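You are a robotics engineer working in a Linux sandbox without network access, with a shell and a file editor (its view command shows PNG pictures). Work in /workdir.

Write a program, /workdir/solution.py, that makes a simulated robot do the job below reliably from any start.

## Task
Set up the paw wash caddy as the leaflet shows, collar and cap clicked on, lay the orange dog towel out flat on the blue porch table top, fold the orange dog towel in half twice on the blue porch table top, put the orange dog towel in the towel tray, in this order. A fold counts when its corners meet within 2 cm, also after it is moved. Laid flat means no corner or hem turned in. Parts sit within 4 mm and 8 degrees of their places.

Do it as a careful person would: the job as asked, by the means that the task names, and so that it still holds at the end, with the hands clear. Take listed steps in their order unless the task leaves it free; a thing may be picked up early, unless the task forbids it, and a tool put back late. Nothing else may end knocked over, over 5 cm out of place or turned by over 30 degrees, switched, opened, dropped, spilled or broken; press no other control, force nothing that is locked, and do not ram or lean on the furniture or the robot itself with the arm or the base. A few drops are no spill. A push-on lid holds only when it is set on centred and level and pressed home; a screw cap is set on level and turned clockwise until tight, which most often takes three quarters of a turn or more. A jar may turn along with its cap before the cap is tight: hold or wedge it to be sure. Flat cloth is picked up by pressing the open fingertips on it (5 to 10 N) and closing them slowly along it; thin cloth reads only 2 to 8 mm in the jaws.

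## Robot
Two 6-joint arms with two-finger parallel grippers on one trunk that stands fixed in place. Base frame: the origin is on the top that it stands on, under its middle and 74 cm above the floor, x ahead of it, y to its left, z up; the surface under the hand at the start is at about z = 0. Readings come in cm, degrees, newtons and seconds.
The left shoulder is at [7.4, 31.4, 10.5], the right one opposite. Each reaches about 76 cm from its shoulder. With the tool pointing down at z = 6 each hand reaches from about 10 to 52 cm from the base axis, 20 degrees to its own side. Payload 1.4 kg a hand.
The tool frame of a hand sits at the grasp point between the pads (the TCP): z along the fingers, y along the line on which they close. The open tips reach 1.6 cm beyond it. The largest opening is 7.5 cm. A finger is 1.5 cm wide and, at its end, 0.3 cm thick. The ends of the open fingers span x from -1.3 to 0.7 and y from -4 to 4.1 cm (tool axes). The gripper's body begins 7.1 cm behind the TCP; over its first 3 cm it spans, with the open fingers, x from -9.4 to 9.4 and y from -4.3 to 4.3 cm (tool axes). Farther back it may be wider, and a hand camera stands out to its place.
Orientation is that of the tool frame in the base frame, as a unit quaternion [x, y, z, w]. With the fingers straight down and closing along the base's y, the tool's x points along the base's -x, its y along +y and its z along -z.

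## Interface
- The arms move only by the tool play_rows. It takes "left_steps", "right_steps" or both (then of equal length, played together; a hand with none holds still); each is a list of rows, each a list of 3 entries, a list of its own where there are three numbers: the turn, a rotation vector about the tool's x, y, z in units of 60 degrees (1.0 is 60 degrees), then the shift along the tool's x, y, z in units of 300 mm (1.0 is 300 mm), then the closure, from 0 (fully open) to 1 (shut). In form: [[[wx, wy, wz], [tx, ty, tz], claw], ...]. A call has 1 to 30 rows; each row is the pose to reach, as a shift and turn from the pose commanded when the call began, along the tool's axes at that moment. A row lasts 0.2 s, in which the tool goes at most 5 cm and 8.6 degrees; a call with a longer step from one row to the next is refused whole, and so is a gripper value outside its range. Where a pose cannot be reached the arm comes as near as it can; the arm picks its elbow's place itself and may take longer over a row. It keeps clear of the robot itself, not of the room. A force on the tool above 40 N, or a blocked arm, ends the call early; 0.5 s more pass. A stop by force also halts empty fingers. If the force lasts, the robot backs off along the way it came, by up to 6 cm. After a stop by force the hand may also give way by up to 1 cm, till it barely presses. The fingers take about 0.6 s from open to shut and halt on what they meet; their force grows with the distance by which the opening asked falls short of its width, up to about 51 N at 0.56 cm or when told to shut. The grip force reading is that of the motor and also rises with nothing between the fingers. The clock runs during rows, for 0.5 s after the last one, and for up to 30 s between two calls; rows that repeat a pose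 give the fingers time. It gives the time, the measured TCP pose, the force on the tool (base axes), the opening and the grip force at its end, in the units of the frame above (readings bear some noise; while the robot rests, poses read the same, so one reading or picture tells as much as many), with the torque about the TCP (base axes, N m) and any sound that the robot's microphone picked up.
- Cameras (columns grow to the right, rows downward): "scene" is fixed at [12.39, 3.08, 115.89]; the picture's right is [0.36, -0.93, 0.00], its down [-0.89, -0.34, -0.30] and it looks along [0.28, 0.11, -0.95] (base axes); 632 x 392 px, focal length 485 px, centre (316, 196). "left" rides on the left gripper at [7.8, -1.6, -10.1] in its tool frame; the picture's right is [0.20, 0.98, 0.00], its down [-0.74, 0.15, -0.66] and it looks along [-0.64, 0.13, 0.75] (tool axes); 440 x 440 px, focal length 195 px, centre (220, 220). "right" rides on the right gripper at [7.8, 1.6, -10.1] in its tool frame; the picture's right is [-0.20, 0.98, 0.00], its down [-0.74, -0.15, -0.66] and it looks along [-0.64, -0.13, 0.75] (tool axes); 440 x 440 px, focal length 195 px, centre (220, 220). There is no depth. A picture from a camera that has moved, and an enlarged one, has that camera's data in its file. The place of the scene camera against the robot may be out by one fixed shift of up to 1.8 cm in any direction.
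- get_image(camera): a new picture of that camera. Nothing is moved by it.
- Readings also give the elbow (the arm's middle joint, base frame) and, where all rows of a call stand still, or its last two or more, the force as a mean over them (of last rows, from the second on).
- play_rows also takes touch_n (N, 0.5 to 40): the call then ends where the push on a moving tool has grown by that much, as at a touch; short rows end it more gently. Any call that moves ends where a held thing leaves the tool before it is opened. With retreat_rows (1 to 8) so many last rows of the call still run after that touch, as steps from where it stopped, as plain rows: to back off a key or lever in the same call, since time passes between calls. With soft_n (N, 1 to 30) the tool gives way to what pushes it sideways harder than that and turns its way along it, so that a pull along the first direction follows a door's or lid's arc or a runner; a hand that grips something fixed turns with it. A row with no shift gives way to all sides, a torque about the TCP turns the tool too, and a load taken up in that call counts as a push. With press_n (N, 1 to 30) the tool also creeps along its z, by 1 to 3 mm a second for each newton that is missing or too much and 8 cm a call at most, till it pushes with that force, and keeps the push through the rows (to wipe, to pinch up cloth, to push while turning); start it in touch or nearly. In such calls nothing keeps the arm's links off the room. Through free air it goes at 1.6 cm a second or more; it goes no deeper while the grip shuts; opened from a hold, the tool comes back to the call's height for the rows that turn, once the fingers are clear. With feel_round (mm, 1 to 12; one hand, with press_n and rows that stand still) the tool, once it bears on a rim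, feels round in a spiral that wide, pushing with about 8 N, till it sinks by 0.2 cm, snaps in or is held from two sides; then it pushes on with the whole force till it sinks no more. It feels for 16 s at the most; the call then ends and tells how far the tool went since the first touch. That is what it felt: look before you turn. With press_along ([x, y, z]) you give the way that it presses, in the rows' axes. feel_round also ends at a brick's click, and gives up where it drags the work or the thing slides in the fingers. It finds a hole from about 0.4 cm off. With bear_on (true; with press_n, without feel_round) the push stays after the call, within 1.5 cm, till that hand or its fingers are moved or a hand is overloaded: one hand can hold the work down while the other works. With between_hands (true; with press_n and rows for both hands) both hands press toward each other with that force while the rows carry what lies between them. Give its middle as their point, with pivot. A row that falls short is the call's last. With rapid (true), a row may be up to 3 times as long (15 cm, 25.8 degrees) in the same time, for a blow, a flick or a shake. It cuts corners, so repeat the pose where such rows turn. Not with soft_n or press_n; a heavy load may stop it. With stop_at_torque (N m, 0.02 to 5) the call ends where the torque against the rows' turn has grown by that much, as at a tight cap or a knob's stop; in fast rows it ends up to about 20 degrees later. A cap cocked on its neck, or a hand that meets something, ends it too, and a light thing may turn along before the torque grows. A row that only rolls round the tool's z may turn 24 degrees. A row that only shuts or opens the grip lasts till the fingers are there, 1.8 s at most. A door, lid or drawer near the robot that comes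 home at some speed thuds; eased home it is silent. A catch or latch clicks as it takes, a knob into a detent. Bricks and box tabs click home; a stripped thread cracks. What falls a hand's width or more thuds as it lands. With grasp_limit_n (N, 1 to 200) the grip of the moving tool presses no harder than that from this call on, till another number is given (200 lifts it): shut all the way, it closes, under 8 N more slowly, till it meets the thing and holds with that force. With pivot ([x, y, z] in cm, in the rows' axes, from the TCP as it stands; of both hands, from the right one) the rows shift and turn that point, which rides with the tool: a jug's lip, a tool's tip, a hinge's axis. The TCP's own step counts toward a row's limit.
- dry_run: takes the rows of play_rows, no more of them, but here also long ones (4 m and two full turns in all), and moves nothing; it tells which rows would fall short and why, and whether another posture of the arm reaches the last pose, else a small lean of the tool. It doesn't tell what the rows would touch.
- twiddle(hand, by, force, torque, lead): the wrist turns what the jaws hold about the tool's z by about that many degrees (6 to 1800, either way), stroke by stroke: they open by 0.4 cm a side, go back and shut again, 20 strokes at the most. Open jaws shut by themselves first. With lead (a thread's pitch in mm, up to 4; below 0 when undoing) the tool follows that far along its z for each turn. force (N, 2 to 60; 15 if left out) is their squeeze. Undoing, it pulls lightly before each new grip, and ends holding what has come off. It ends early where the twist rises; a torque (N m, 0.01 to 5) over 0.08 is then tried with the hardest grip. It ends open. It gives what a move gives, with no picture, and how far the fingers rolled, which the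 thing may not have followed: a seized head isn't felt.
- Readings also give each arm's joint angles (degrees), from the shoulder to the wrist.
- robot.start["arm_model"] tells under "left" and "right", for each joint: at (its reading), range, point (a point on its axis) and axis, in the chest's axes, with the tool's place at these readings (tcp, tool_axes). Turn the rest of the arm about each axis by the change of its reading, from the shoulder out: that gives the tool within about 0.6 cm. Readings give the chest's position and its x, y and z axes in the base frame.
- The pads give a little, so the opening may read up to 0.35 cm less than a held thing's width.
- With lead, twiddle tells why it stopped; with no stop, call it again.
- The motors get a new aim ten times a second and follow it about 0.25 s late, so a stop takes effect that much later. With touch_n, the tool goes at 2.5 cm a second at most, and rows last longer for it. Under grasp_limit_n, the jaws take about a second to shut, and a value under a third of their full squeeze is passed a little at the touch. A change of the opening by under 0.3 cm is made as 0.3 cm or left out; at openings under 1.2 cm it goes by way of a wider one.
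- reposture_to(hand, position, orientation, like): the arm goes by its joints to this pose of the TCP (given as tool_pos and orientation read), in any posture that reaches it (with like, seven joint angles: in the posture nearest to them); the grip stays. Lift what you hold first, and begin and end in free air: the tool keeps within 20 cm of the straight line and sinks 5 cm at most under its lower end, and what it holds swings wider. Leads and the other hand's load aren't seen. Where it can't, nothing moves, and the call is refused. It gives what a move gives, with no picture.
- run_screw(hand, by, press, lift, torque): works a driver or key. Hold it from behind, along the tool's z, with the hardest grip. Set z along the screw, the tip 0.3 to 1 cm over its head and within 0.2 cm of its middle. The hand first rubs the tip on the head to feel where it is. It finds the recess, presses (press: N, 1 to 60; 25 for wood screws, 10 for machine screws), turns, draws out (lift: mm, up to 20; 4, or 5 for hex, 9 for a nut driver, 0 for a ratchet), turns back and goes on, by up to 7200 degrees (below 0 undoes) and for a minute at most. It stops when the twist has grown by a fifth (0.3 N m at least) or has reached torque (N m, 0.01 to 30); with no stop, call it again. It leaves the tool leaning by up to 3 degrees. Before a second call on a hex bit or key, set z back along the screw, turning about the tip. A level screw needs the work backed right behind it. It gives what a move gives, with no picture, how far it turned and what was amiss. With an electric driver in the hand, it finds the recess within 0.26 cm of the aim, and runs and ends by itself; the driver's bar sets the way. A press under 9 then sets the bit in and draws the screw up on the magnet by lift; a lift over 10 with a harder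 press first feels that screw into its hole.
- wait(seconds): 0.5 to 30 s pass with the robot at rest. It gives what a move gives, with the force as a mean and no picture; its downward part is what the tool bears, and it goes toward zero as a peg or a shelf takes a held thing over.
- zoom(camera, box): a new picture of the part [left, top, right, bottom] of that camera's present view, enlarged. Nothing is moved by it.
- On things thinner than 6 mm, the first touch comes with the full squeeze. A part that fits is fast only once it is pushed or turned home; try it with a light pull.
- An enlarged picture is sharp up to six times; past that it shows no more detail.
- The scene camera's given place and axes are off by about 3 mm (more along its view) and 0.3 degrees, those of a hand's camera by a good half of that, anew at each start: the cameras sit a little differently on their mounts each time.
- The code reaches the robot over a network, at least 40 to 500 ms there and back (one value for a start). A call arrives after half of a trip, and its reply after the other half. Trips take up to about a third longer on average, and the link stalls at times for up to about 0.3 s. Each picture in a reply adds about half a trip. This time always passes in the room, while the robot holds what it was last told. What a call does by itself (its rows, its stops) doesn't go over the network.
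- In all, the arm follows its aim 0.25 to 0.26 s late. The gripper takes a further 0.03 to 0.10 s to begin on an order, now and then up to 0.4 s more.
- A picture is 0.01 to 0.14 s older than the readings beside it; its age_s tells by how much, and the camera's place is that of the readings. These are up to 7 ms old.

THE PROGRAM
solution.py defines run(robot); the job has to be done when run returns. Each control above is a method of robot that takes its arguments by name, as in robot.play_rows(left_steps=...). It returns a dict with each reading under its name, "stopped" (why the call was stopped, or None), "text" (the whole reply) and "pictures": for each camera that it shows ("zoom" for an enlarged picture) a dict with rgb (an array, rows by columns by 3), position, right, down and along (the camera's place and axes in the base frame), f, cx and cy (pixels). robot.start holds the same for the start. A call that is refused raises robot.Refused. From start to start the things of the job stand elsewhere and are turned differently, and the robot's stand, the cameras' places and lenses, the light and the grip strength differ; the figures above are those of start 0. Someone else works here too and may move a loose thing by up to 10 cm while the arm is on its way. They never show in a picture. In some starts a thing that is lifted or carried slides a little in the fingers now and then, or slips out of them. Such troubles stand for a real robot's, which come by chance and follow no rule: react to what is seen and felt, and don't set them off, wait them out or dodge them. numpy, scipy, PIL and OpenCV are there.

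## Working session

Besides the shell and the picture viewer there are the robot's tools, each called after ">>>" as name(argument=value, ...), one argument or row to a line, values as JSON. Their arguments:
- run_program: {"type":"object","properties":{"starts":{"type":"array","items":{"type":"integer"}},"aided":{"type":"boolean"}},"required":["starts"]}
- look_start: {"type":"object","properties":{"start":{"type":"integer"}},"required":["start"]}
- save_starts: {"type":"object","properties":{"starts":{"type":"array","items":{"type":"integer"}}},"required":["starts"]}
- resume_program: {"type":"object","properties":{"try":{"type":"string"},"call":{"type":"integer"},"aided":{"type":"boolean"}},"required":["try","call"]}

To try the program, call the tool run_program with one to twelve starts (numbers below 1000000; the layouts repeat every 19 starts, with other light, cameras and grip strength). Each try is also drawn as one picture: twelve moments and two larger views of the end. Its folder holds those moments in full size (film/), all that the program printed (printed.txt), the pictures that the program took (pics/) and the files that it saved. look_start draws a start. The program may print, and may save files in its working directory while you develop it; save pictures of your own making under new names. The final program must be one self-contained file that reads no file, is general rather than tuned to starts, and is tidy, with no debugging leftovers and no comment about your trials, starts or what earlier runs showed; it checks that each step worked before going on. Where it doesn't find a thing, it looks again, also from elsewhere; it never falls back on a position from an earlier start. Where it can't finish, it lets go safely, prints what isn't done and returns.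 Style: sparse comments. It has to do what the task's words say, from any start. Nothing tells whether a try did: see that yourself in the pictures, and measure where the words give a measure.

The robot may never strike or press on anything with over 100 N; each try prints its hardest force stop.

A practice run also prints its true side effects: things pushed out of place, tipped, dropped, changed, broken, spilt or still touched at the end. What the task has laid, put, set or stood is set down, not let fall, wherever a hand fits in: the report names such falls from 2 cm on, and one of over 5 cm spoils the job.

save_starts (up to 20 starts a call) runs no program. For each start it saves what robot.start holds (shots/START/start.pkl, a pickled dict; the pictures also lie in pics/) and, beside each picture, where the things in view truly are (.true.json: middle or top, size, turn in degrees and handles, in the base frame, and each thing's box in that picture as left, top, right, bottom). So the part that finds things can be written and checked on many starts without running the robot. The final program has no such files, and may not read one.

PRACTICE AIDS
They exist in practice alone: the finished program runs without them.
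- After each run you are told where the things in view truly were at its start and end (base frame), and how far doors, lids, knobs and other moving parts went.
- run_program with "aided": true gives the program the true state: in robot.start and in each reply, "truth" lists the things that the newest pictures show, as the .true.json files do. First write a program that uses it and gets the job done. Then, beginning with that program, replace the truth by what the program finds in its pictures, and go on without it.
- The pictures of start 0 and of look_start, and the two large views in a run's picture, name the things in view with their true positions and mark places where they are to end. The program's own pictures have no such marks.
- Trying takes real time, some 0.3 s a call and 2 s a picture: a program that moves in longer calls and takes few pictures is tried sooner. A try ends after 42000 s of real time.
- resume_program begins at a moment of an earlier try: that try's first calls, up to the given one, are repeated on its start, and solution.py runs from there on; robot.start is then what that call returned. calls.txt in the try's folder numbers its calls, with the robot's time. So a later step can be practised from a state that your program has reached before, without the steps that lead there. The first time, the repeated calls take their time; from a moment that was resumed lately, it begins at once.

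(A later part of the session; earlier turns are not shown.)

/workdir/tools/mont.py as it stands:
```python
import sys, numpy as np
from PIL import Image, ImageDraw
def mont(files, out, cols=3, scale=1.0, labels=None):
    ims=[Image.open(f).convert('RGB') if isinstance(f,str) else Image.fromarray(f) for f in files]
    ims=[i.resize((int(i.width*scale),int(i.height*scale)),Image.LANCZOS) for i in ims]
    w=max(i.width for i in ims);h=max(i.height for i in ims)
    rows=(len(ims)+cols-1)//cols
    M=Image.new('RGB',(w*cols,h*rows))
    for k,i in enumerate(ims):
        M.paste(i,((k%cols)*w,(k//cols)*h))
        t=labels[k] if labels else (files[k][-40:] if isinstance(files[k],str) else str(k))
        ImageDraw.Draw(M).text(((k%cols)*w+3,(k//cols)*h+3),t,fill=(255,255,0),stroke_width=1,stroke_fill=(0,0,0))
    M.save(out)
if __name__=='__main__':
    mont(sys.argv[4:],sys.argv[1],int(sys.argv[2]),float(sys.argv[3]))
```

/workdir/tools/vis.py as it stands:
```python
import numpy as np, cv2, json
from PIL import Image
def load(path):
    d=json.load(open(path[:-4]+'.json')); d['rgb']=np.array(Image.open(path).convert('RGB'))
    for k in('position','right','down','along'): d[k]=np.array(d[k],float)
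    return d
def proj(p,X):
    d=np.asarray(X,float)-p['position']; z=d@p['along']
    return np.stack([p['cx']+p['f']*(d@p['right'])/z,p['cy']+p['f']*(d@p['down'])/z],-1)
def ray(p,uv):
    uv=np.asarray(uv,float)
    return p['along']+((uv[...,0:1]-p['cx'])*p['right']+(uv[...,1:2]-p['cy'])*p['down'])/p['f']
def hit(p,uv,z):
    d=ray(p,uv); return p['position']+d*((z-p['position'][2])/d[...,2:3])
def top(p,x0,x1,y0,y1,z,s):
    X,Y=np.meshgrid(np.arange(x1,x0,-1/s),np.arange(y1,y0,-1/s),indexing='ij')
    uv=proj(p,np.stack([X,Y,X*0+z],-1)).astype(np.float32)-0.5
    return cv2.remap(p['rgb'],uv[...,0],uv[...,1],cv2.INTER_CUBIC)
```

```bash
cd /workdir && cat > tools/fit.py <<'E'
import numpy as np, cv2
from scipy.spatial.transform import Rotation as Rot
from scipy.ndimage import map_coordinates
from scipy.optimize import least_squares
from vis import *
HOLES=np.array([[3.06,3.33,3.0],[4.06,-4.3,2.1],[-4.68,3.35,1.8],[-4.0,-4.28,1.5]])
def moved(p,x):
    R=Rot.from_rotvec(x[3:]).as_matrix(); q=dict(p); q['position']=p['position']+x[:3]
    for k in('right','down','along'): q[k]=R@p[k]
    return q
def model(c):
    P=[];N=[];I=[]
    a=np.linspace(0,2*np.pi,48,endpoint=False); u=np.stack([np.cos(a),np.sin(a),0*a],1)
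    for i,(x,y,r) in enumerate(HOLES):
        P.append(u*r+[c[0]+x,c[1]+y,3]);N.append(u);I+= [i]*48
    t=np.linspace(-7,7,30)
    for i,n in enumerate([(1,0),(0,1),(-1,0),(0,-1)]):
        n=np.array([*n,0.]);P.append(n*7.5+np.outer(t,[-n[1],n[0],0])+[c[0],c[1],3]);N.append(np.tile(n,(30,1)));I+=[4+i]*30
    return np.vstack(P),np.vstack(N),np.array(I)
def fit_caddy(p,c,x0=None,draw=None):
    g=cv2.GaussianBlur(p['rgb'].astype(np.float32).mean(2),(0,0),0.7)
    P,N,I=model(c)
    lg=np.log(g+10)
    if x0 is None:
        best=None
        h=I<4
        for a in np.radians(np.arange(-8,8.1,1)):
          for b in np.radians(np.arange(-8,8.1,1)):
           for e in np.radians([-4,0,4]):
            x=np.r_[0,0,0,a*p['right']+b*p['down']+e*p['along']]; q=moved(p,x)
            s=0
            ui=proj(q,P[h]-0.35*N[h]);uo=proj(q,P[h]+0.35*N[h])
            s=np.clip(map_coordinates(lg,uo.T[::-1]-.5,order=1,mode='nearest')-map_coordinates(lg,ui.T[::-1]-.5,order=1,mode='nearest'),-.3,.6).sum()
            if best is None or s>best[0]: best=(s,x)
        x0=best[1]
    x=x0
    for w in [7,5,3,2,2]:
        q=moved(p,x); u=proj(q,P); T=np.cross(N,[0,0,1]); t=proj(q,P+0.01*T)-u; n=np.stack([-t[:,1],t[:,0]],1); n/=np.linalg.norm(n,axis=1)[:,None]
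        n*=np.sign(((proj(q,P+0.01*N)-u)*n).sum(1))[:,None]
        s=np.arange(-w-1,w+1.01,0.25); U=u[:,None]+n[:,None]*s[None,:,None]
        v=map_coordinates(g,[U[...,1]-.5,U[...,0]-.5],order=1,mode='nearest')
        d=v[:,4:]-v[:,:-4]; ss=s[2:-2]
        d[I==6]*=-1
        k=np.clip(d.argmax(1),1,d.shape[1]-2); j=np.arange(len(k))
        a,b,cc=d[j,k-1],d[j,k],d[j,k+1]
        off=ss[k]+0.25*np.clip(0.5*(a-cc)/np.minimum(a-2*b+cc,-1e-6),-1,1)
        ok=(b>3)&(u>2).all(1)&(u[:,0]<g.shape[1]-2)&(u[:,1]<g.shape[0]-2)&((I<4)|(w<6))
        tgt=u+n*off[:,None]
        f=lambda x: ((proj(moved(p,x),P[ok])-tgt[ok])*n[ok]).sum(1)
        x=least_squares(f,x,loss='cauchy',f_scale=0.3*w/2,x_scale=[1,1,1,.05,.05,.05]).x
    r=f(x)
    if draw is not None:
        im=cv2.resize(p['rgb'],None,fx=2,fy=2)
        for a in proj(moved(p,x),P): cv2.circle(im,(int(a[0]*2),int(a[1]*2)),1,(255,255,0))
        draw.append(im)
    return x,r,I[ok]
E
cat > /tmp/a.py <<'E'
import sys; sys.path.insert(0,'/workdir/tools')
from fit import *; from kin import *
from mont import mont
np.set_printoptions(suppress=True,linewidth=200)
for s in [1,14,16]:
    log=pickle.load(open(f'/workdir/runs/004_start{s}/log.pkl','rb'))
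    out=[];dr=[];R=[];II=[]
    for i,(k,r,pr) in enumerate(log):
        if k!='pic': continue
        p=pr['pictures']['left']
        x,res,I=fit_caddy(p,(50,29.5),draw=dr)
        tp=np.array(r['left_tool_pos']); tt=p['position']+x[:3]+Rot.from_rotvec(x[3:]).apply(tp-p['position'])
        out.append(dict(r=r,cmd=log[i-1][1],x=x,cam={k:v for k,v in p.items() if k!='rgb'},med=np.median(abs(res)),tt=tt)); R+=list(res);II+=list(I)
        if len(out)<=12 : print(s,np.round(tp,1),'dTCP',np.round(tt-tp,2),'drot',np.round(np.degrees(x[3:]),2),'res',round(np.median(abs(res)),2),len(res))
    R=np.array(R);II=np.array(II); print([round(np.median(R[II==k]),2) for k in range(8)])
    pickle.dump(out,open(f'/workdir/v/cal{s}.pkl','wb'))
    if s==1: mont(dr[:2],'/workdir/v/a.png',2)
E
python3 /tmp/a.py
```

```text
1 [48.2 25.3 14.5] dTCP [-0.07  0.52 -0.3 ] drot [-0.16  1.41 -3.02] res 0.35 273
1 [51.6 30.1 15.7] dTCP [-0.28  0.34 -0.34] drot [-0.27  1.1  -3.78] res 0.31 178
1 [53.  25.5 15.3] dTCP [-0.04  0.61 -0.15] drot [-0.51  1.55 -2.96] res 0.36 224
1 [51.2 27.9 13. ] dTCP [ 0.25  0.25 -0.38] drot [ 0.19  0.44 -3.04] res 0.25 193
1 [51.9 31.5 14.8] dTCP [ 0.34  0.19 -0.13] drot [-0.45  0.43 -3.11] res 0.28 200
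1 [53.9 31.6 13.8] dTCP [ 0.06  0.19 -0.37] drot [ 0.41  0.27 -3.31] res 0.37 134
1 [49.8 32.3 13.7] dTCP [ 0.18  0.44 -0.37] drot [-0.26  0.67 -3.62] res 0.39 222
1 [53.4 34.4 13.8] dTCP [ 0.17  0.32 -0.21] drot [ 0.11  0.33 -1.44] res 0.31 135
1 [52.2 28.2 12.7] dTCP [ 0.17  0.4  -0.43] drot [-0.19  1.08 -4.28] res 0.29 204
1 [51.9 25.9 15.6] dTCP [0.14 0.49 0.03] drot [-0.54  0.85 -3.91] res 0.37 226
1 [52.8 25.9 14.1] dTCP [-0.2   0.66 -0.04] drot [-0.31  1.8  -2.23] res 0.35 224
1 [52.7 27.2 11.4] dTCP [ 0.15  0.31 -0.35] drot [-0.04  0.83 -1.96] res 0.27 188
[np.float64(0.33), np.float64(0.38), np.float64(0.25), np.float64(0.14), np.float64(-0.5), np.float64(-0.19), np.float64(0.06), np.float64(-0.06)]
14 [48.2 25.2 14.7] dTCP [-0.2  -0.11  0.65] drot [-0.11 -3.32 -3.35] res 0.21 295
14 [51.6 30.2 15.7] dTCP [-0.25 -0.17  0.7 ] drot [ 0.38 -2.95 -3.65] res 0.21 184
14 [53.3 25.7 15.8] dTCP [-0.24 -0.06  0.6 ] drot [ 0.07 -3.37 -3.41] res 0.2 198
14 [51.4 27.9 12.9] dTCP [-0.14 -0.16  0.85] drot [ 0.83 -4.   -3.17] res 0.19 183
14 [51.8 31.5 14.8] dTCP [0.03 0.01 0.64] drot [ 0.14 -3.95 -3.47] res 0.24 225
14 [53.9 31.6 13.8] dTCP [-0.21 -0.06  0.91] drot [ 0.96 -3.88 -3.45] res 0.26 144
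14 [49.4 32.4 13.7] dTCP [-0.12  0.15  0.69] drot [ 0.51 -3.37 -3.3 ] res 0.21 228
14 [53.2 34.3 13.7] dTCP [-0.08 -0.02  0.79] drot [ 1.04 -3.91 -3.24] res 0.25 155
14 [52.2 28.2 12.8] dTCP [-0.09 -0.06  0.64] drot [ 0.46 -3.45 -3.46] res 0.2 202
14 [52.  25.9 15.8] dTCP [-0.23 -0.07  0.7 ] drot [-0.08 -3.08 -3.35] res 0.22 240
14 [52.8 25.9 14.1] dTCP [-0.15 -0.07  0.65] drot [ 0.28 -3.08 -3.07] res 0.2 210
14 [52.7 27.3 11.4] dTCP [-0.06 -0.18  0.7 ] drot [ 0.29 -3.99 -3.26] res 0.17 184
[np.float64(0.23), np.float64(0.24), np.float64(0.15), np.float64(0.15), np.float64(-0.58), np.float64(-0.04), np.float64(0.41), np.float64(-0.04)]
16 [48.3 25.2 14.8] dTCP [-0.41  0.04  0.71] drot [-0.35 -3.73 -0.83] res 0.23 291
16 [51.8 30.1 15.8] dTCP [-0.46 -0.08  0.76] drot [ 0.06 -3.44 -1.13] res 0.23 193
16 [53.1 25.6 15.2] dTCP [-0.06  0.02  0.26] drot [ 0.09 -3.27 -0.71] res 0.25 237
16 [51.3 27.9 13. ] dTCP [-0.27  0.23  0.91] drot [ 0.14 -4.02 -0.88] res 0.22 187
16 [52.  31.5 14.9] dTCP [-0.13  0.41  0.66] drot [-0.05 -3.98 -1.04] res 0.2 214
16 [53.9 31.7 13.8] dTCP [-0.4   0.3   0.95] drot [ 0.34 -4.05 -1.03] res 0.25 153
16 [49.7 32.3 13.7] dTCP [-0.29  0.34  0.82] drot [ 0.24 -3.79 -0.99] res 0.2 223
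16 [53.3 34.4 13.6] dTCP [-0.29  0.46  0.79] drot [ 0.32 -4.04 -0.65] res 0.24 155
16 [52.2 28.2 12.9] dTCP [-0.26  0.14  0.71] drot [-0.03 -3.76 -1.15] res 0.27 208
16 [52.  25.8 15.8] dTCP [-0.41  0.    0.71] drot [-0.32 -3.76 -0.99] res 0.24 254
16 [52.8 25.9 14.2] dTCP [-0.44  0.03  0.62] drot [-0.1  -3.48 -0.5 ] res 0.23 237
16 [52.7 27.3 11.4] dTCP [-0.18  0.2   0.75] drot [-0.11 -3.97 -0.79] res 0.2 193
[np.float64(0.28), np.float64(0.29), np.float64(0.21), np.float64(0.22), np.float64(-0.23), np.float64(-0.07), np.float64(0.35), np.float64(-0.0)]
```

View /workdir/v/a.png

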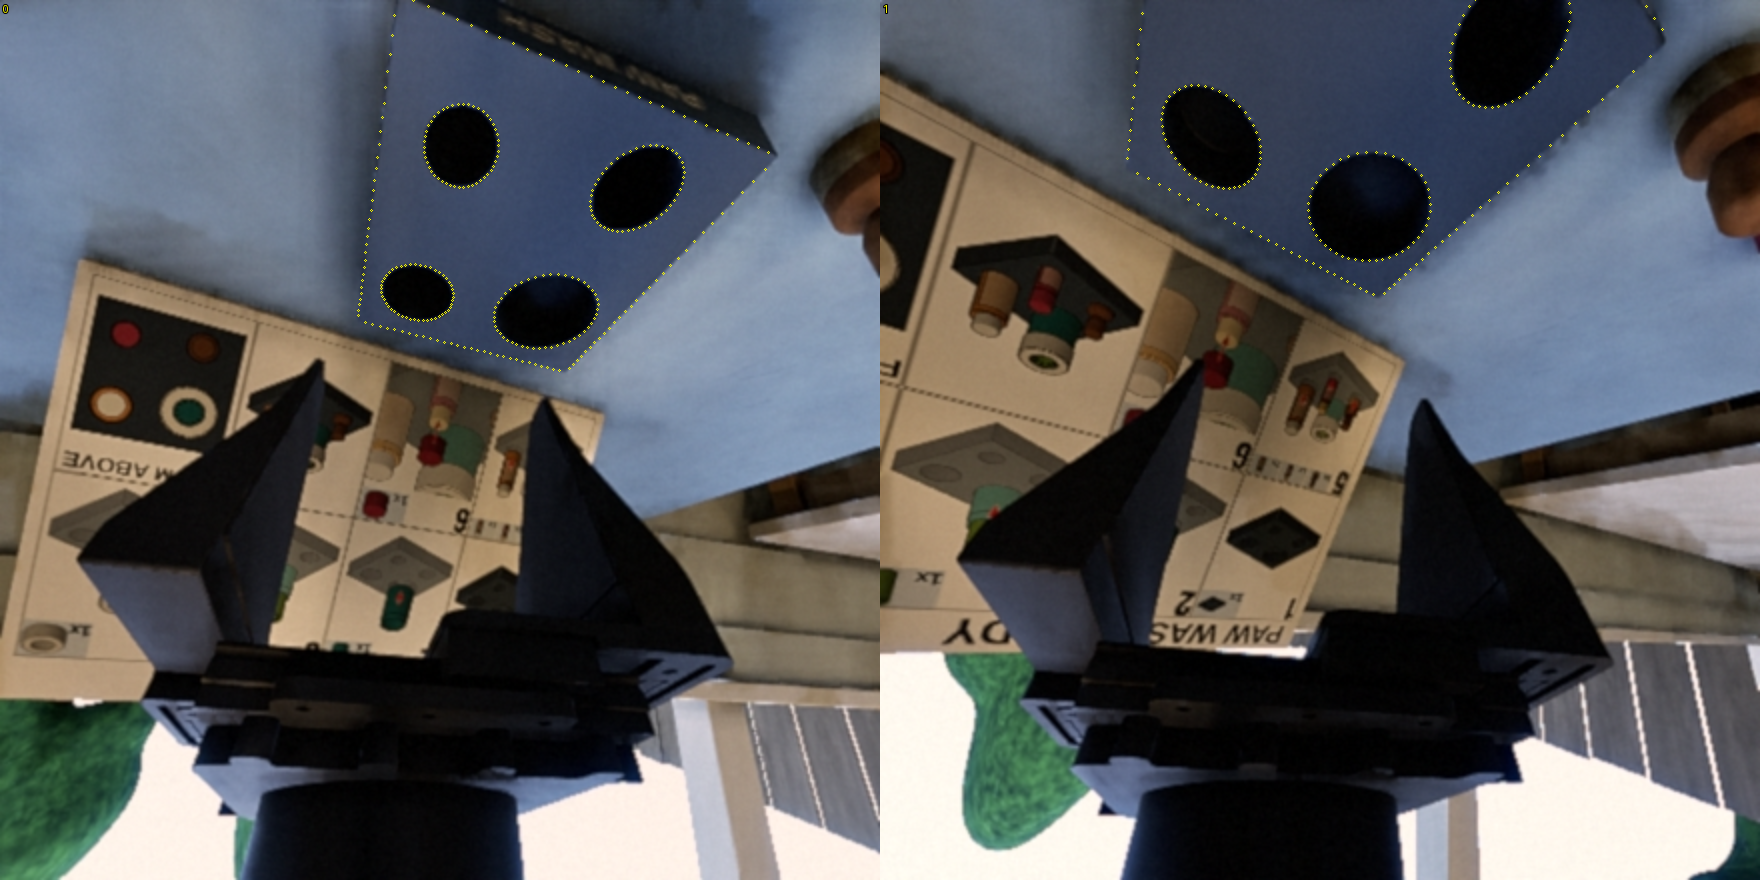

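```bash
cd /workdir && cat > /tmp/b.py <<'E'
import sys; sys.path.insert(0,'/workdir/tools')
from fit import *; from kin import *
np.set_printoptions(suppress=True,linewidth=200,precision=2)
for s in [1,14,16]:
    out=pickle.load(open(f'/workdir/v/cal{s}.pkl','rb'))
    st=pickle.load(open(f'/workdir/shots/{s}/start.pkl','rb')); K=Kin(st,'left')
    Q=np.array([np.array(o['r']['left_joint angles'])[IDX] for o in out])
    QC=np.array([K.ik(*o['cmd'],q)[0] for o,q in zip(out,Q)])
    if s==14:
        for i in range(30,72): 
            o=out[i]; print(o['cmd'][0],'q-qc',Q[i]-QC[i],'dT',o['tt']-o['r']['left_tool_pos'],np.degrees(o['x'][3:]))
    dq=np.diff(np.vstack([Q[:1],Q]),axis=0)
    print('lag*sign',[np.round(np.polyfit(np.sign(dq[1:30,k]),(Q-QC)[1:30,k],1),2) for k in range(6)], 'std',np.std([(Q-QC)[1:30,k]-np.polyval(np.polyfit(np.sign(dq[1:30,k]),(Q-QC)[1:30,k],1),np.sign(dq[1:30,k])) for k in range(6)],axis=1))
    # true joint deviation
    D=[]
    for o,q in zip(out,Q):
        R=Rot.from_rotvec(o['x'][3:]).as_matrix()@Rot.from_quat(o['r']['left_orientation']).as_matrix()
        D.append(K.ik(o['tt'],R,q)[0]-q)
    D=np.array(D); print(s,'mean joint dev',np.median(D[:30],0),'std',D[:30].std(0),'slope on sign',np.array([np.polyfit(np.sign(dq[1:30,k]),D[1:30,k],1)[0] for k in range(6)]))
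    DT=np.array([o['tt']-o['r']['left_tool_pos'] for o in out]); print('  tcp',DT[:30].mean(0),DT[:30].std(0))
E
python3 /tmp/b.py
```

```text
lag*sign [array([-0.27, -0.01]), array([-1.19,  0.03]), array([-0.97,  0.19]), array([-1.6 , -0.26]), array([-1.12,  0.01]), array([-1.46,  0.02])] std [0.13 0.29 0.49 0.92 0.4  0.6 ]
1 mean joint dev [-0.93  0.94 -1.14  0.71 -2.05 -3.68] std [0.24 0.89 1.4  1.51 0.63 0.85] slope on sign [-0.16 -0.49 -0.46 -0.78 -0.48 -0.74]
  tcp [ 0.09  0.39 -0.23] [0.21 0.15 0.2 ]
[52.2 31.  14. ] q-qc [ 0.27  1.07 -0.08  0.41  0.49  0.29] dT [-0.09 -0.09  0.69] [ 0.68 -3.47 -3.42]
[52.4 31.  14. ] q-qc [0.27 0.67 0.64 0.19 0.49 0.28] dT [-0.11 -0.09  0.7 ] [ 0.68 -3.51 -3.44]
[52.6 31.  14. ] q-qc [0.26 0.17 1.27 0.06 0.48 0.28] dT [-0.12 -0.08  0.7 ] [ 0.66 -3.43 -3.41]
[52.8 31.  14. ] q-qc [ 0.25 -0.34  1.41 -0.17  0.48  0.27] dT [-0.15 -0.08  0.73] [ 0.65 -3.61 -3.38]
[53. 31. 14.] q-qc [ 0.25 -0.75  1.35 -0.3   0.48  0.27] dT [-0.17 -0.1   0.77] [ 0.8  -3.51 -3.28]
[53.2 31.  14. ] q-qc [ 0.24 -1.17  1.31 -0.55  0.47  0.26] dT [-0.2  -0.11  0.78] [ 0.81 -3.82 -3.39]
[53. 31. 14.] q-qc [ 0.25 -0.75  0.65 -0.4   0.48  0.27] dT [-0.22 -0.08  0.79] [ 0.69 -3.97 -3.38]
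[52.8 31.  14. ] q-qc [ 0.26 -0.24  0.   -0.16  0.48  0.27] dT [-0.19 -0.07  0.79] [ 0.72 -3.77 -3.33]
[52.6 31.  14. ] q-qc [ 0.26  0.17 -0.73  0.06  0.48  0.28] dT [-0.15 -0.09  0.79] [ 0.78 -3.62 -3.33]
[52.4 31.  14. ] q-qc [ 0.17  0.67 -0.76  0.19  0.49  0.28] dT [-0.17 -0.07  0.76] [ 0.74 -3.75 -3.28]
[52.2 31.  14. ] q-qc [ 0.17  1.07 -0.98  0.41  0.49  0.29] dT [-0.14 -0.11  0.75] [ 0.84 -3.74 -3.29]
[52. 31. 14.] q-qc [ 0.18  1.57 -0.79  0.62  0.49  0.3 ] dT [-0.09 -0.08  0.73] [ 0.68 -3.44 -3.4 ]
[51.8 31.  14. ] q-qc [ 0.19  1.56 -0.89  0.73  0.5   0.3 ] dT [-0.11 -0.09  0.72] [ 0.71 -3.43 -3.36]
[51.6 31.  14. ] q-qc [ 0.19  1.55 -0.78  0.63  0.5   0.31] dT [-0.06 -0.06  0.72] [ 0.68 -3.41 -3.42]
[52.  31.2 14. ] q-qc [0.46 0.55 0.53 0.31 0.53 0.44] dT [-0.12 -0.07  0.7 ] [ 0.71 -3.49 -3.42]
[52.  31.4 14. ] q-qc [0.33 0.53 0.56 0.2  0.47 0.37] dT [-0.09 -0.09  0.72] [ 0.73 -3.4  -3.41]
[52.  31.6 14. ] q-qc [0.31 0.52 0.59 0.19 0.51 0.41] dT [-0.1  -0.08  0.7 ] [ 0.69 -3.48 -3.43]
[52.  31.8 14. ] q-qc [0.29 0.49 0.62 0.17 0.45 0.35] dT [-0.1  -0.05  0.72] [ 0.66 -3.48 -3.41]
[52. 32. 14.] q-qc [0.36 0.47 0.55 0.15 0.48 0.39] dT [-0.12 -0.07  0.7 ] [ 0.7  -3.53 -3.43]
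[52.  32.2 14. ] q-qc [0.34 0.44 0.59 0.14 0.52 0.33] dT [-0.11 -0.07  0.71] [ 0.78 -3.56 -3.42]
[52. 32. 14.] q-qc [0.06 0.47 0.55 0.15 0.38 0.09] dT [-0.11 -0.05  0.69] [ 0.73 -3.61 -3.48]
[52.  31.8 14. ] q-qc [-0.11  0.49  0.52  0.17  0.25 -0.15] dT [-0.11  0.09  0.69] [ 0.69 -3.62 -3.32]
[52.  31.6 14. ] q-qc [-0.29  0.42  0.49  0.19  0.11 -0.39] dT [-0.12  0.15  0.71] [ 0.74 -3.47 -3.15]
[52.  31.4 14. ] q-qc [-0.47  0.43  0.46  0.2  -0.03 -0.53] dT [-0.12  0.18  0.72] [ 0.71 -3.45 -3.16]
[52.  31.2 14. ] q-qc [-0.54  0.45  0.43  0.21 -0.17 -0.56] dT [-0.09  0.2   0.73] [ 0.72 -3.46 -3.16]
[52. 31. 14.] q-qc [-0.52  0.47  0.41  0.22 -0.31 -0.5 ] dT [-0.12  0.15  0.74] [ 0.69 -3.48 -3.16]
[52.  30.8 14. ] q-qc [-0.6   0.48  0.4   0.23 -0.44 -0.64] dT [-0.16  0.15  0.71] [ 0.7  -3.73 -3.23]
[52.  30.6 14. ] q-qc [-0.57  0.49  0.38  0.23 -0.48 -0.68] dT [-0.12  0.16  0.72] [ 0.68 -3.6  -3.24]
[52.  31.  14.2] q-qc [-0.22  0.42  0.84 -0.26 -0.31 -0.2 ] dT [-0.15  0.02  0.72] [ 0.71 -3.6  -3.31]
[52.  31.  14.4] q-qc [-0.22  0.36  1.27 -0.74 -0.31 -0.2 ] dT [-0.15  0.03  0.72] [ 0.67 -3.56 -3.3 ]
[52.  31.  14.6] q-qc [-0.22  0.31  1.51 -1.12 -0.31 -0.2 ] dT [-0.09  0.01  0.74] [ 0.71 -3.46 -3.32]
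[52.  31.  14.8] q-qc [-0.12  0.24  1.36 -1.1  -0.31 -0.2 ] dT [-0.16  0.09  0.73] [ 0.62 -3.66 -3.26]
[52. 31. 15.] q-qc [-0.12  0.28  1.21 -1.09 -0.31 -0.2 ] dT [-0.21  0.09  0.74] [ 0.76 -3.94 -3.18]
[52.  31.  15.2] q-qc [-0.12  0.21  1.37 -1.18 -0.31 -0.2 ] dT [-0.18  0.11  0.75] [ 0.67 -3.76 -3.21]
[52. 31. 15.] q-qc [-0.12  0.28  0.81 -0.69 -0.31 -0.2 ] dT [-0.18  0.09  0.76] [ 0.73 -3.77 -3.2 ]
[52.  31.  14.8] q-qc [-0.12  0.24  0.26 -0.2  -0.31 -0.2 ] dT [-0.17  0.11  0.76] [ 0.71 -3.74 -3.25]
[52.  31.  14.6] q-qc [-0.22  0.31 -0.19  0.28 -0.3  -0.21] dT [-0.18  0.05  0.76] [ 0.71 -3.78 -3.32]
[52.  31.  14.4] q-qc [-0.12  0.37 -0.73  0.66 -0.3  -0.2 ] dT [-0.17  0.08  0.77] [ 0.71 -3.75 -3.29]
[52.  31.  14.2] q-qc [-0.12  0.42 -0.77  0.64 -0.3  -0.2 ] dT [-0.17  0.07  0.75] [ 0.77 -3.74 -3.22]
[52. 31. 14.] q-qc [-0.12  0.47 -0.59  0.62 -0.3  -0.21] dT [-0.18  0.12  0.75] [ 0.61 -3.83 -3.24]
[52.  31.  13.8] q-qc [-0.12  0.41 -0.81  0.7  -0.3  -0.2 ] dT [-0.12  0.11  0.76] [ 0.65 -3.47 -3.26]
[52.  31.  13.6] q-qc [-0.12  0.45 -0.42  0.47 -0.3  -0.21] dT [-0.11  0.07  0.76] [ 0.79 -3.49 -3.23]
lag*sign [array([-0.31, -0.01]), array([-1.22,  0.16]), array([-0.94,  0.01]), array([-1.37, -0.05]), array([-1.02,  0.1 ]), array([-1.2 ,  0.06])] std [0.14 0.22 0.47 0.89 0.56 0.66]
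14 mean joint dev [-0.08 -3.92  5.18 -4.78 -1.26 -3.29] std [0.23 0.62 1.31 0.84 0.37 0.19] slope on sign [ 0.   -0.39 -0.82 -0.41 -0.05 -0.03]
  tcp [-0.16 -0.05  0.73] [0.09 0.12 0.1 ]
lag*sign [array([-0.22, -0.03]), array([-1.18,  0.13]), array([-0.96,  0.03]), array([-1.58, -0.12]), array([-1.07, -0.03]), array([-1.27, -0.08])] std [0.11 0.19 0.39 0.92 0.39 0.6 ]
16 mean joint dev [-0.29 -4.57  5.99 -5.33 -0.56 -1.21] std [0.88 1.65 5.15 2.98 4.81 6.75] slope on sign [-0.01 -0.61 -1.8  -0.96 -0.9   1.09]
  tcp [-0.39  0.27  0.62] [0.38 0.38 0.82]
```

```bash
cd /workdir
cat > solution.py <<'E'
import numpy as np, time, pickle
from scipy.spatial.transform import Rotation as Rot
DOWN=np.diag([-1.,1,-1])
def ori(yaw,pitch=0,roll=0): return Rot.from_euler('z',yaw,degrees=True).as_matrix()@Rot.from_euler('y',-pitch,degrees=True).as_matrix()@DOWN@Rot.from_euler('z',roll,degrees=True).as_matrix()
def proj(p,X):
    d=np.asarray(X,float)-p['position']; z=d@p['along']
    return np.stack([p['cx']+p['f']*(d@p['right'])/z,p['cy']+p['f']*(d@p['down'])/z],-1)
def run(robot):
    log=[]
    def repo(h,p,R):
        try: return robot.reposture_to(hand=h,position=list(p),orientation=list(Rot.from_matrix(R).as_quat()))
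        except robot.Refused as e: print(p,e)
    S=robot.start['pictures']['scene']
    def zoom(cam,c,X,rad):
        u=proj(c,X); w=rad*c['f']/((np.array(X)-c['position'])@c['along'])
        H,W=c['rgb'].shape[:2]
        return robot.zoom(camera=cam,box=[int(max(0,u[0]-w)),int(max(0,u[1]-w)),int(min(W,u[0]+w)),int(min(H,u[1]+w))])['pictures']['zoom']
    repo('left',[20,55,28],ori(60,45))
    for t in robot.start['truth'][:7]:
        log.append((t,zoom('scene',S,t['centre'],7)))
    for roll in [0,90,-90]:
        R=ori(40,75,roll)
        r=repo('right',[50,5,30],R)
        if r: log.append((r,zoom('scene',S,np.array([50,5,30])-R[:,2]*8,14)))
    r=robot.play_rows(right_steps=[[[0,0,0],[0,0,0],1]]*4); log.append((r,zoom('scene',S,np.array([50,5,30])-R[:,2]*8,14)))
    robot.get_image(camera='right')
    pickle.dump(log,open('log.pkl','wb'))
E
```

```text
(no output)
```

>>> run_program(
  starts=[10,14],
  aided=true,
)

```text
start 10: the program ran to its end; ended at 10 s after 17 calls; force stops 0; side effects: none; picture: runs/005_start10/film.png
truly, at the start (base frame, cm): paw washer middle [32.6, 27.6, 4.1], turned -110.0 degrees; paw soap middle [30.5, 18.6, 5.0], turned -151.0 degrees; paw balm stick middle [43.9, 9.7, 3.8], turned 4.0 degrees; mud brush middle [23.3, 20.6, 3.5], turned 19.0 degrees; bristle liner middle [31.7, 37.0, 4.5], turned 178.0 degrees; splash collar middle [43.8, 45.5, 1.4], turned -131.0 degrees; balm cap middle [28.9, 42.9, 1.1], turned -38.0 degrees; orange dog towel middle [46.2, 2.2, 2.3], its own corners [[49.8, 0.7, 0.3], [54.5, 10.8, 0.3], [49.2, 4.8, 5.5], [42.4, -12.4, 0.3]], 25% lying open; blue porch table top top [57.5, 0.0, 0.0], turned -180.0 degrees; tray top [40.0, -35.0, 0.4], turned -90.0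 degrees; towel tray middle [40.0, -35.0, 1.5], turned -90.0 degrees; paw wash caddy middle [50.0, 29.5, 1.5], turned -90.0 degrees; leaflet middle [74.1, 32.7, 13.3], turned -99.0 degrees
truly, at the end (base frame, cm): paw washer middle [32.6, 27.6, 4.1], turned -110.0 degrees; paw soap middle [30.5, 18.6, 5.0], turned -151.0 degrees; paw balm stick middle [43.9, 9.7, 3.8], turned 4.0 degrees; mud brush middle [23.3, 20.6, 3.5], turned 19.0 degrees; bristle liner middle [31.7, 37.0, 4.5], turned 178.0 degrees; splash collar middle [43.8, 45.5, 1.4], turned -131.0 degrees; balm cap middle [28.9, 42.9, 1.1], turned -38.0 degrees; orange dog towel middle [46.2, 2.2, 2.3], its own corners [[49.8, 0.7, 0.3], [54.5, 10.8, 0.3], [49.2, 4.8, 5.5], [42.4, -12.4, 0.3]], 25% lying open; blue porch table top top [57.5, 0.0, 0.0], turned -180.0 degrees; tray top [40.0, -35.0, 0.4], turned -90.0 degrees; paw wash caddy middle [50.0, 29.5, 1.5], turned -90.0 degrees; leaflet middle [74.1, 32.7, 13.3], turned -99.0 degrees

start 14: the program ran to its end; ended at 14 s after 17 calls; force stops 0; side effects: none; picture: runs/005_start14/film.png
truly, at the start (base frame, cm): paw washer middle [35.6, 12.6, 4.1], turned 131.0 degrees; paw soap middle [24.9, 20.2, 5.0], turned 24.0 degrees; paw balm stick middle [31.7, 34.7, 3.8], turned 56.0 degrees; mud brush middle [27.9, 42.5, 3.5], turned 9.0 degrees; bristle liner middle [31.2, 25.2, 4.5], turned -180.0 degrees; splash collar middle [38.6, 48.0, 1.4], turned 14.0 degrees; balm cap middle [36.8, 21.0, 1.1], turned -3.0 degrees; orange dog towel middle [40.8, -1.5, 2.4], its own corners [[45.6, -3.1, 0.3], [50.4, 7.3, 0.3], [44.4, 0.3, 6.7], [34.9, -17.8, 2.0]], 24% lying open; blue porch table top top [57.5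, 0.0, 0.0], turned -180.0 degrees; tray top [40.0, -35.0, 0.4], turned -90.0 degrees; towel tray middle [40.0, -35.0, 1.5], turned -90.0 degrees; paw wash caddy middle [50.0, 29.5, 1.5], turned -90.0 degrees
truly, at the end (base frame, cm): paw washer middle [35.6, 12.6, 4.1], turned 131.0 degrees; paw soap middle [24.9, 20.2, 5.0], turned 24.0 degrees; paw balm stick middle [31.7, 34.7, 3.8], turned 56.0 degrees; mud brush middle [27.9, 42.5, 3.5], turned 9.0 degrees; bristle liner middle [31.2, 25.2, 4.5], turned -180.0 degrees; splash collar middle [38.6, 48.0, 1.4], turned 14.0 degrees; balm cap middle [36.8, 21.0, 1.1], turned -3.0 degrees; orange dog towel middle [40.8, -1.5, 2.4], its own corners [[45.6, -3.1, 0.3], [50.4, 7.3, 0.3], [44.4, 0.3, 6.7], [34.9, -17.8, 2.0]], 24% lying open; tray top [40.0, -35.0, 0.4], turned -90.0 degrees; leaflet middle [72.4, 17.7, 13.3], turned -80.0 degrees; paw wash caddy middle [50.0, 29.5, 1.5], turned -90.0 degrees
```

```bash
cd /workdir && cat > /tmp/c.py <<'E'
import sys; sys.path.insert(0,'/workdir/tools')
from fit import *; from kin import *; from mont import mont
def plane(p,o,a,b,ra,rb,s,gain=1.0):
    B,A=np.meshgrid(np.arange(rb[1],rb[0],-1/s),np.arange(ra[0],ra[1],1/s),indexing='ij')
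    uv=proj(p,o+A[...,None]*a+B[...,None]*b).astype(np.float32)-.5
    im=cv2.remap(p['rgb'],uv[...,0],uv[...,1],cv2.INTER_CUBIC)
    im=(255*(im/255.)**gain).astype(np.uint8)
    for k in range(int(ra[0]),int(ra[1])+1):
        for j in range(int(rb[0]),int(rb[1])+1):
            c=(int((k-ra[0])*s),int((rb[1]-j)*s)); cv2.circle(im,c,1 if k and j else 2,(255,255,0) if k%5 or j%5 else (255,0,0),-1)
    return im
log=pickle.load(open('/workdir/runs/005_start10/log.pkl','rb'))
ims=[]
for t,p in log[:7]:
    o=np.array(t['centre'])*[1,1,0]; d=o-p['position']; d/=np.linalg.norm(d); a=np.cross(d,[0,0,1]); a/=np.linalg.norm(a)
    ims.append(plane(p,o,a,np.array([0,0,1.]),(-5,5),(-3,13),45,0.8))
mont(ims,'/workdir/v/a.png',4)
log=pickle.load(open('/workdir/runs/005_start14/log.pkl','rb'))
ims=[]
for k,(r,p) in enumerate(log[7:]):
    R=Rot.from_quat(r['right_orientation']).as_matrix(); o=np.array(r['right_tool_pos'])
    ims.append(plane(p,o,R[:,1 if k==0 else 0],R[:,2],(-11,11),(-19,4),35,0.5))
mont(ims,'/workdir/v/b.png',2)
E
python3 /tmp/c.py
```

```text
(no output)
```

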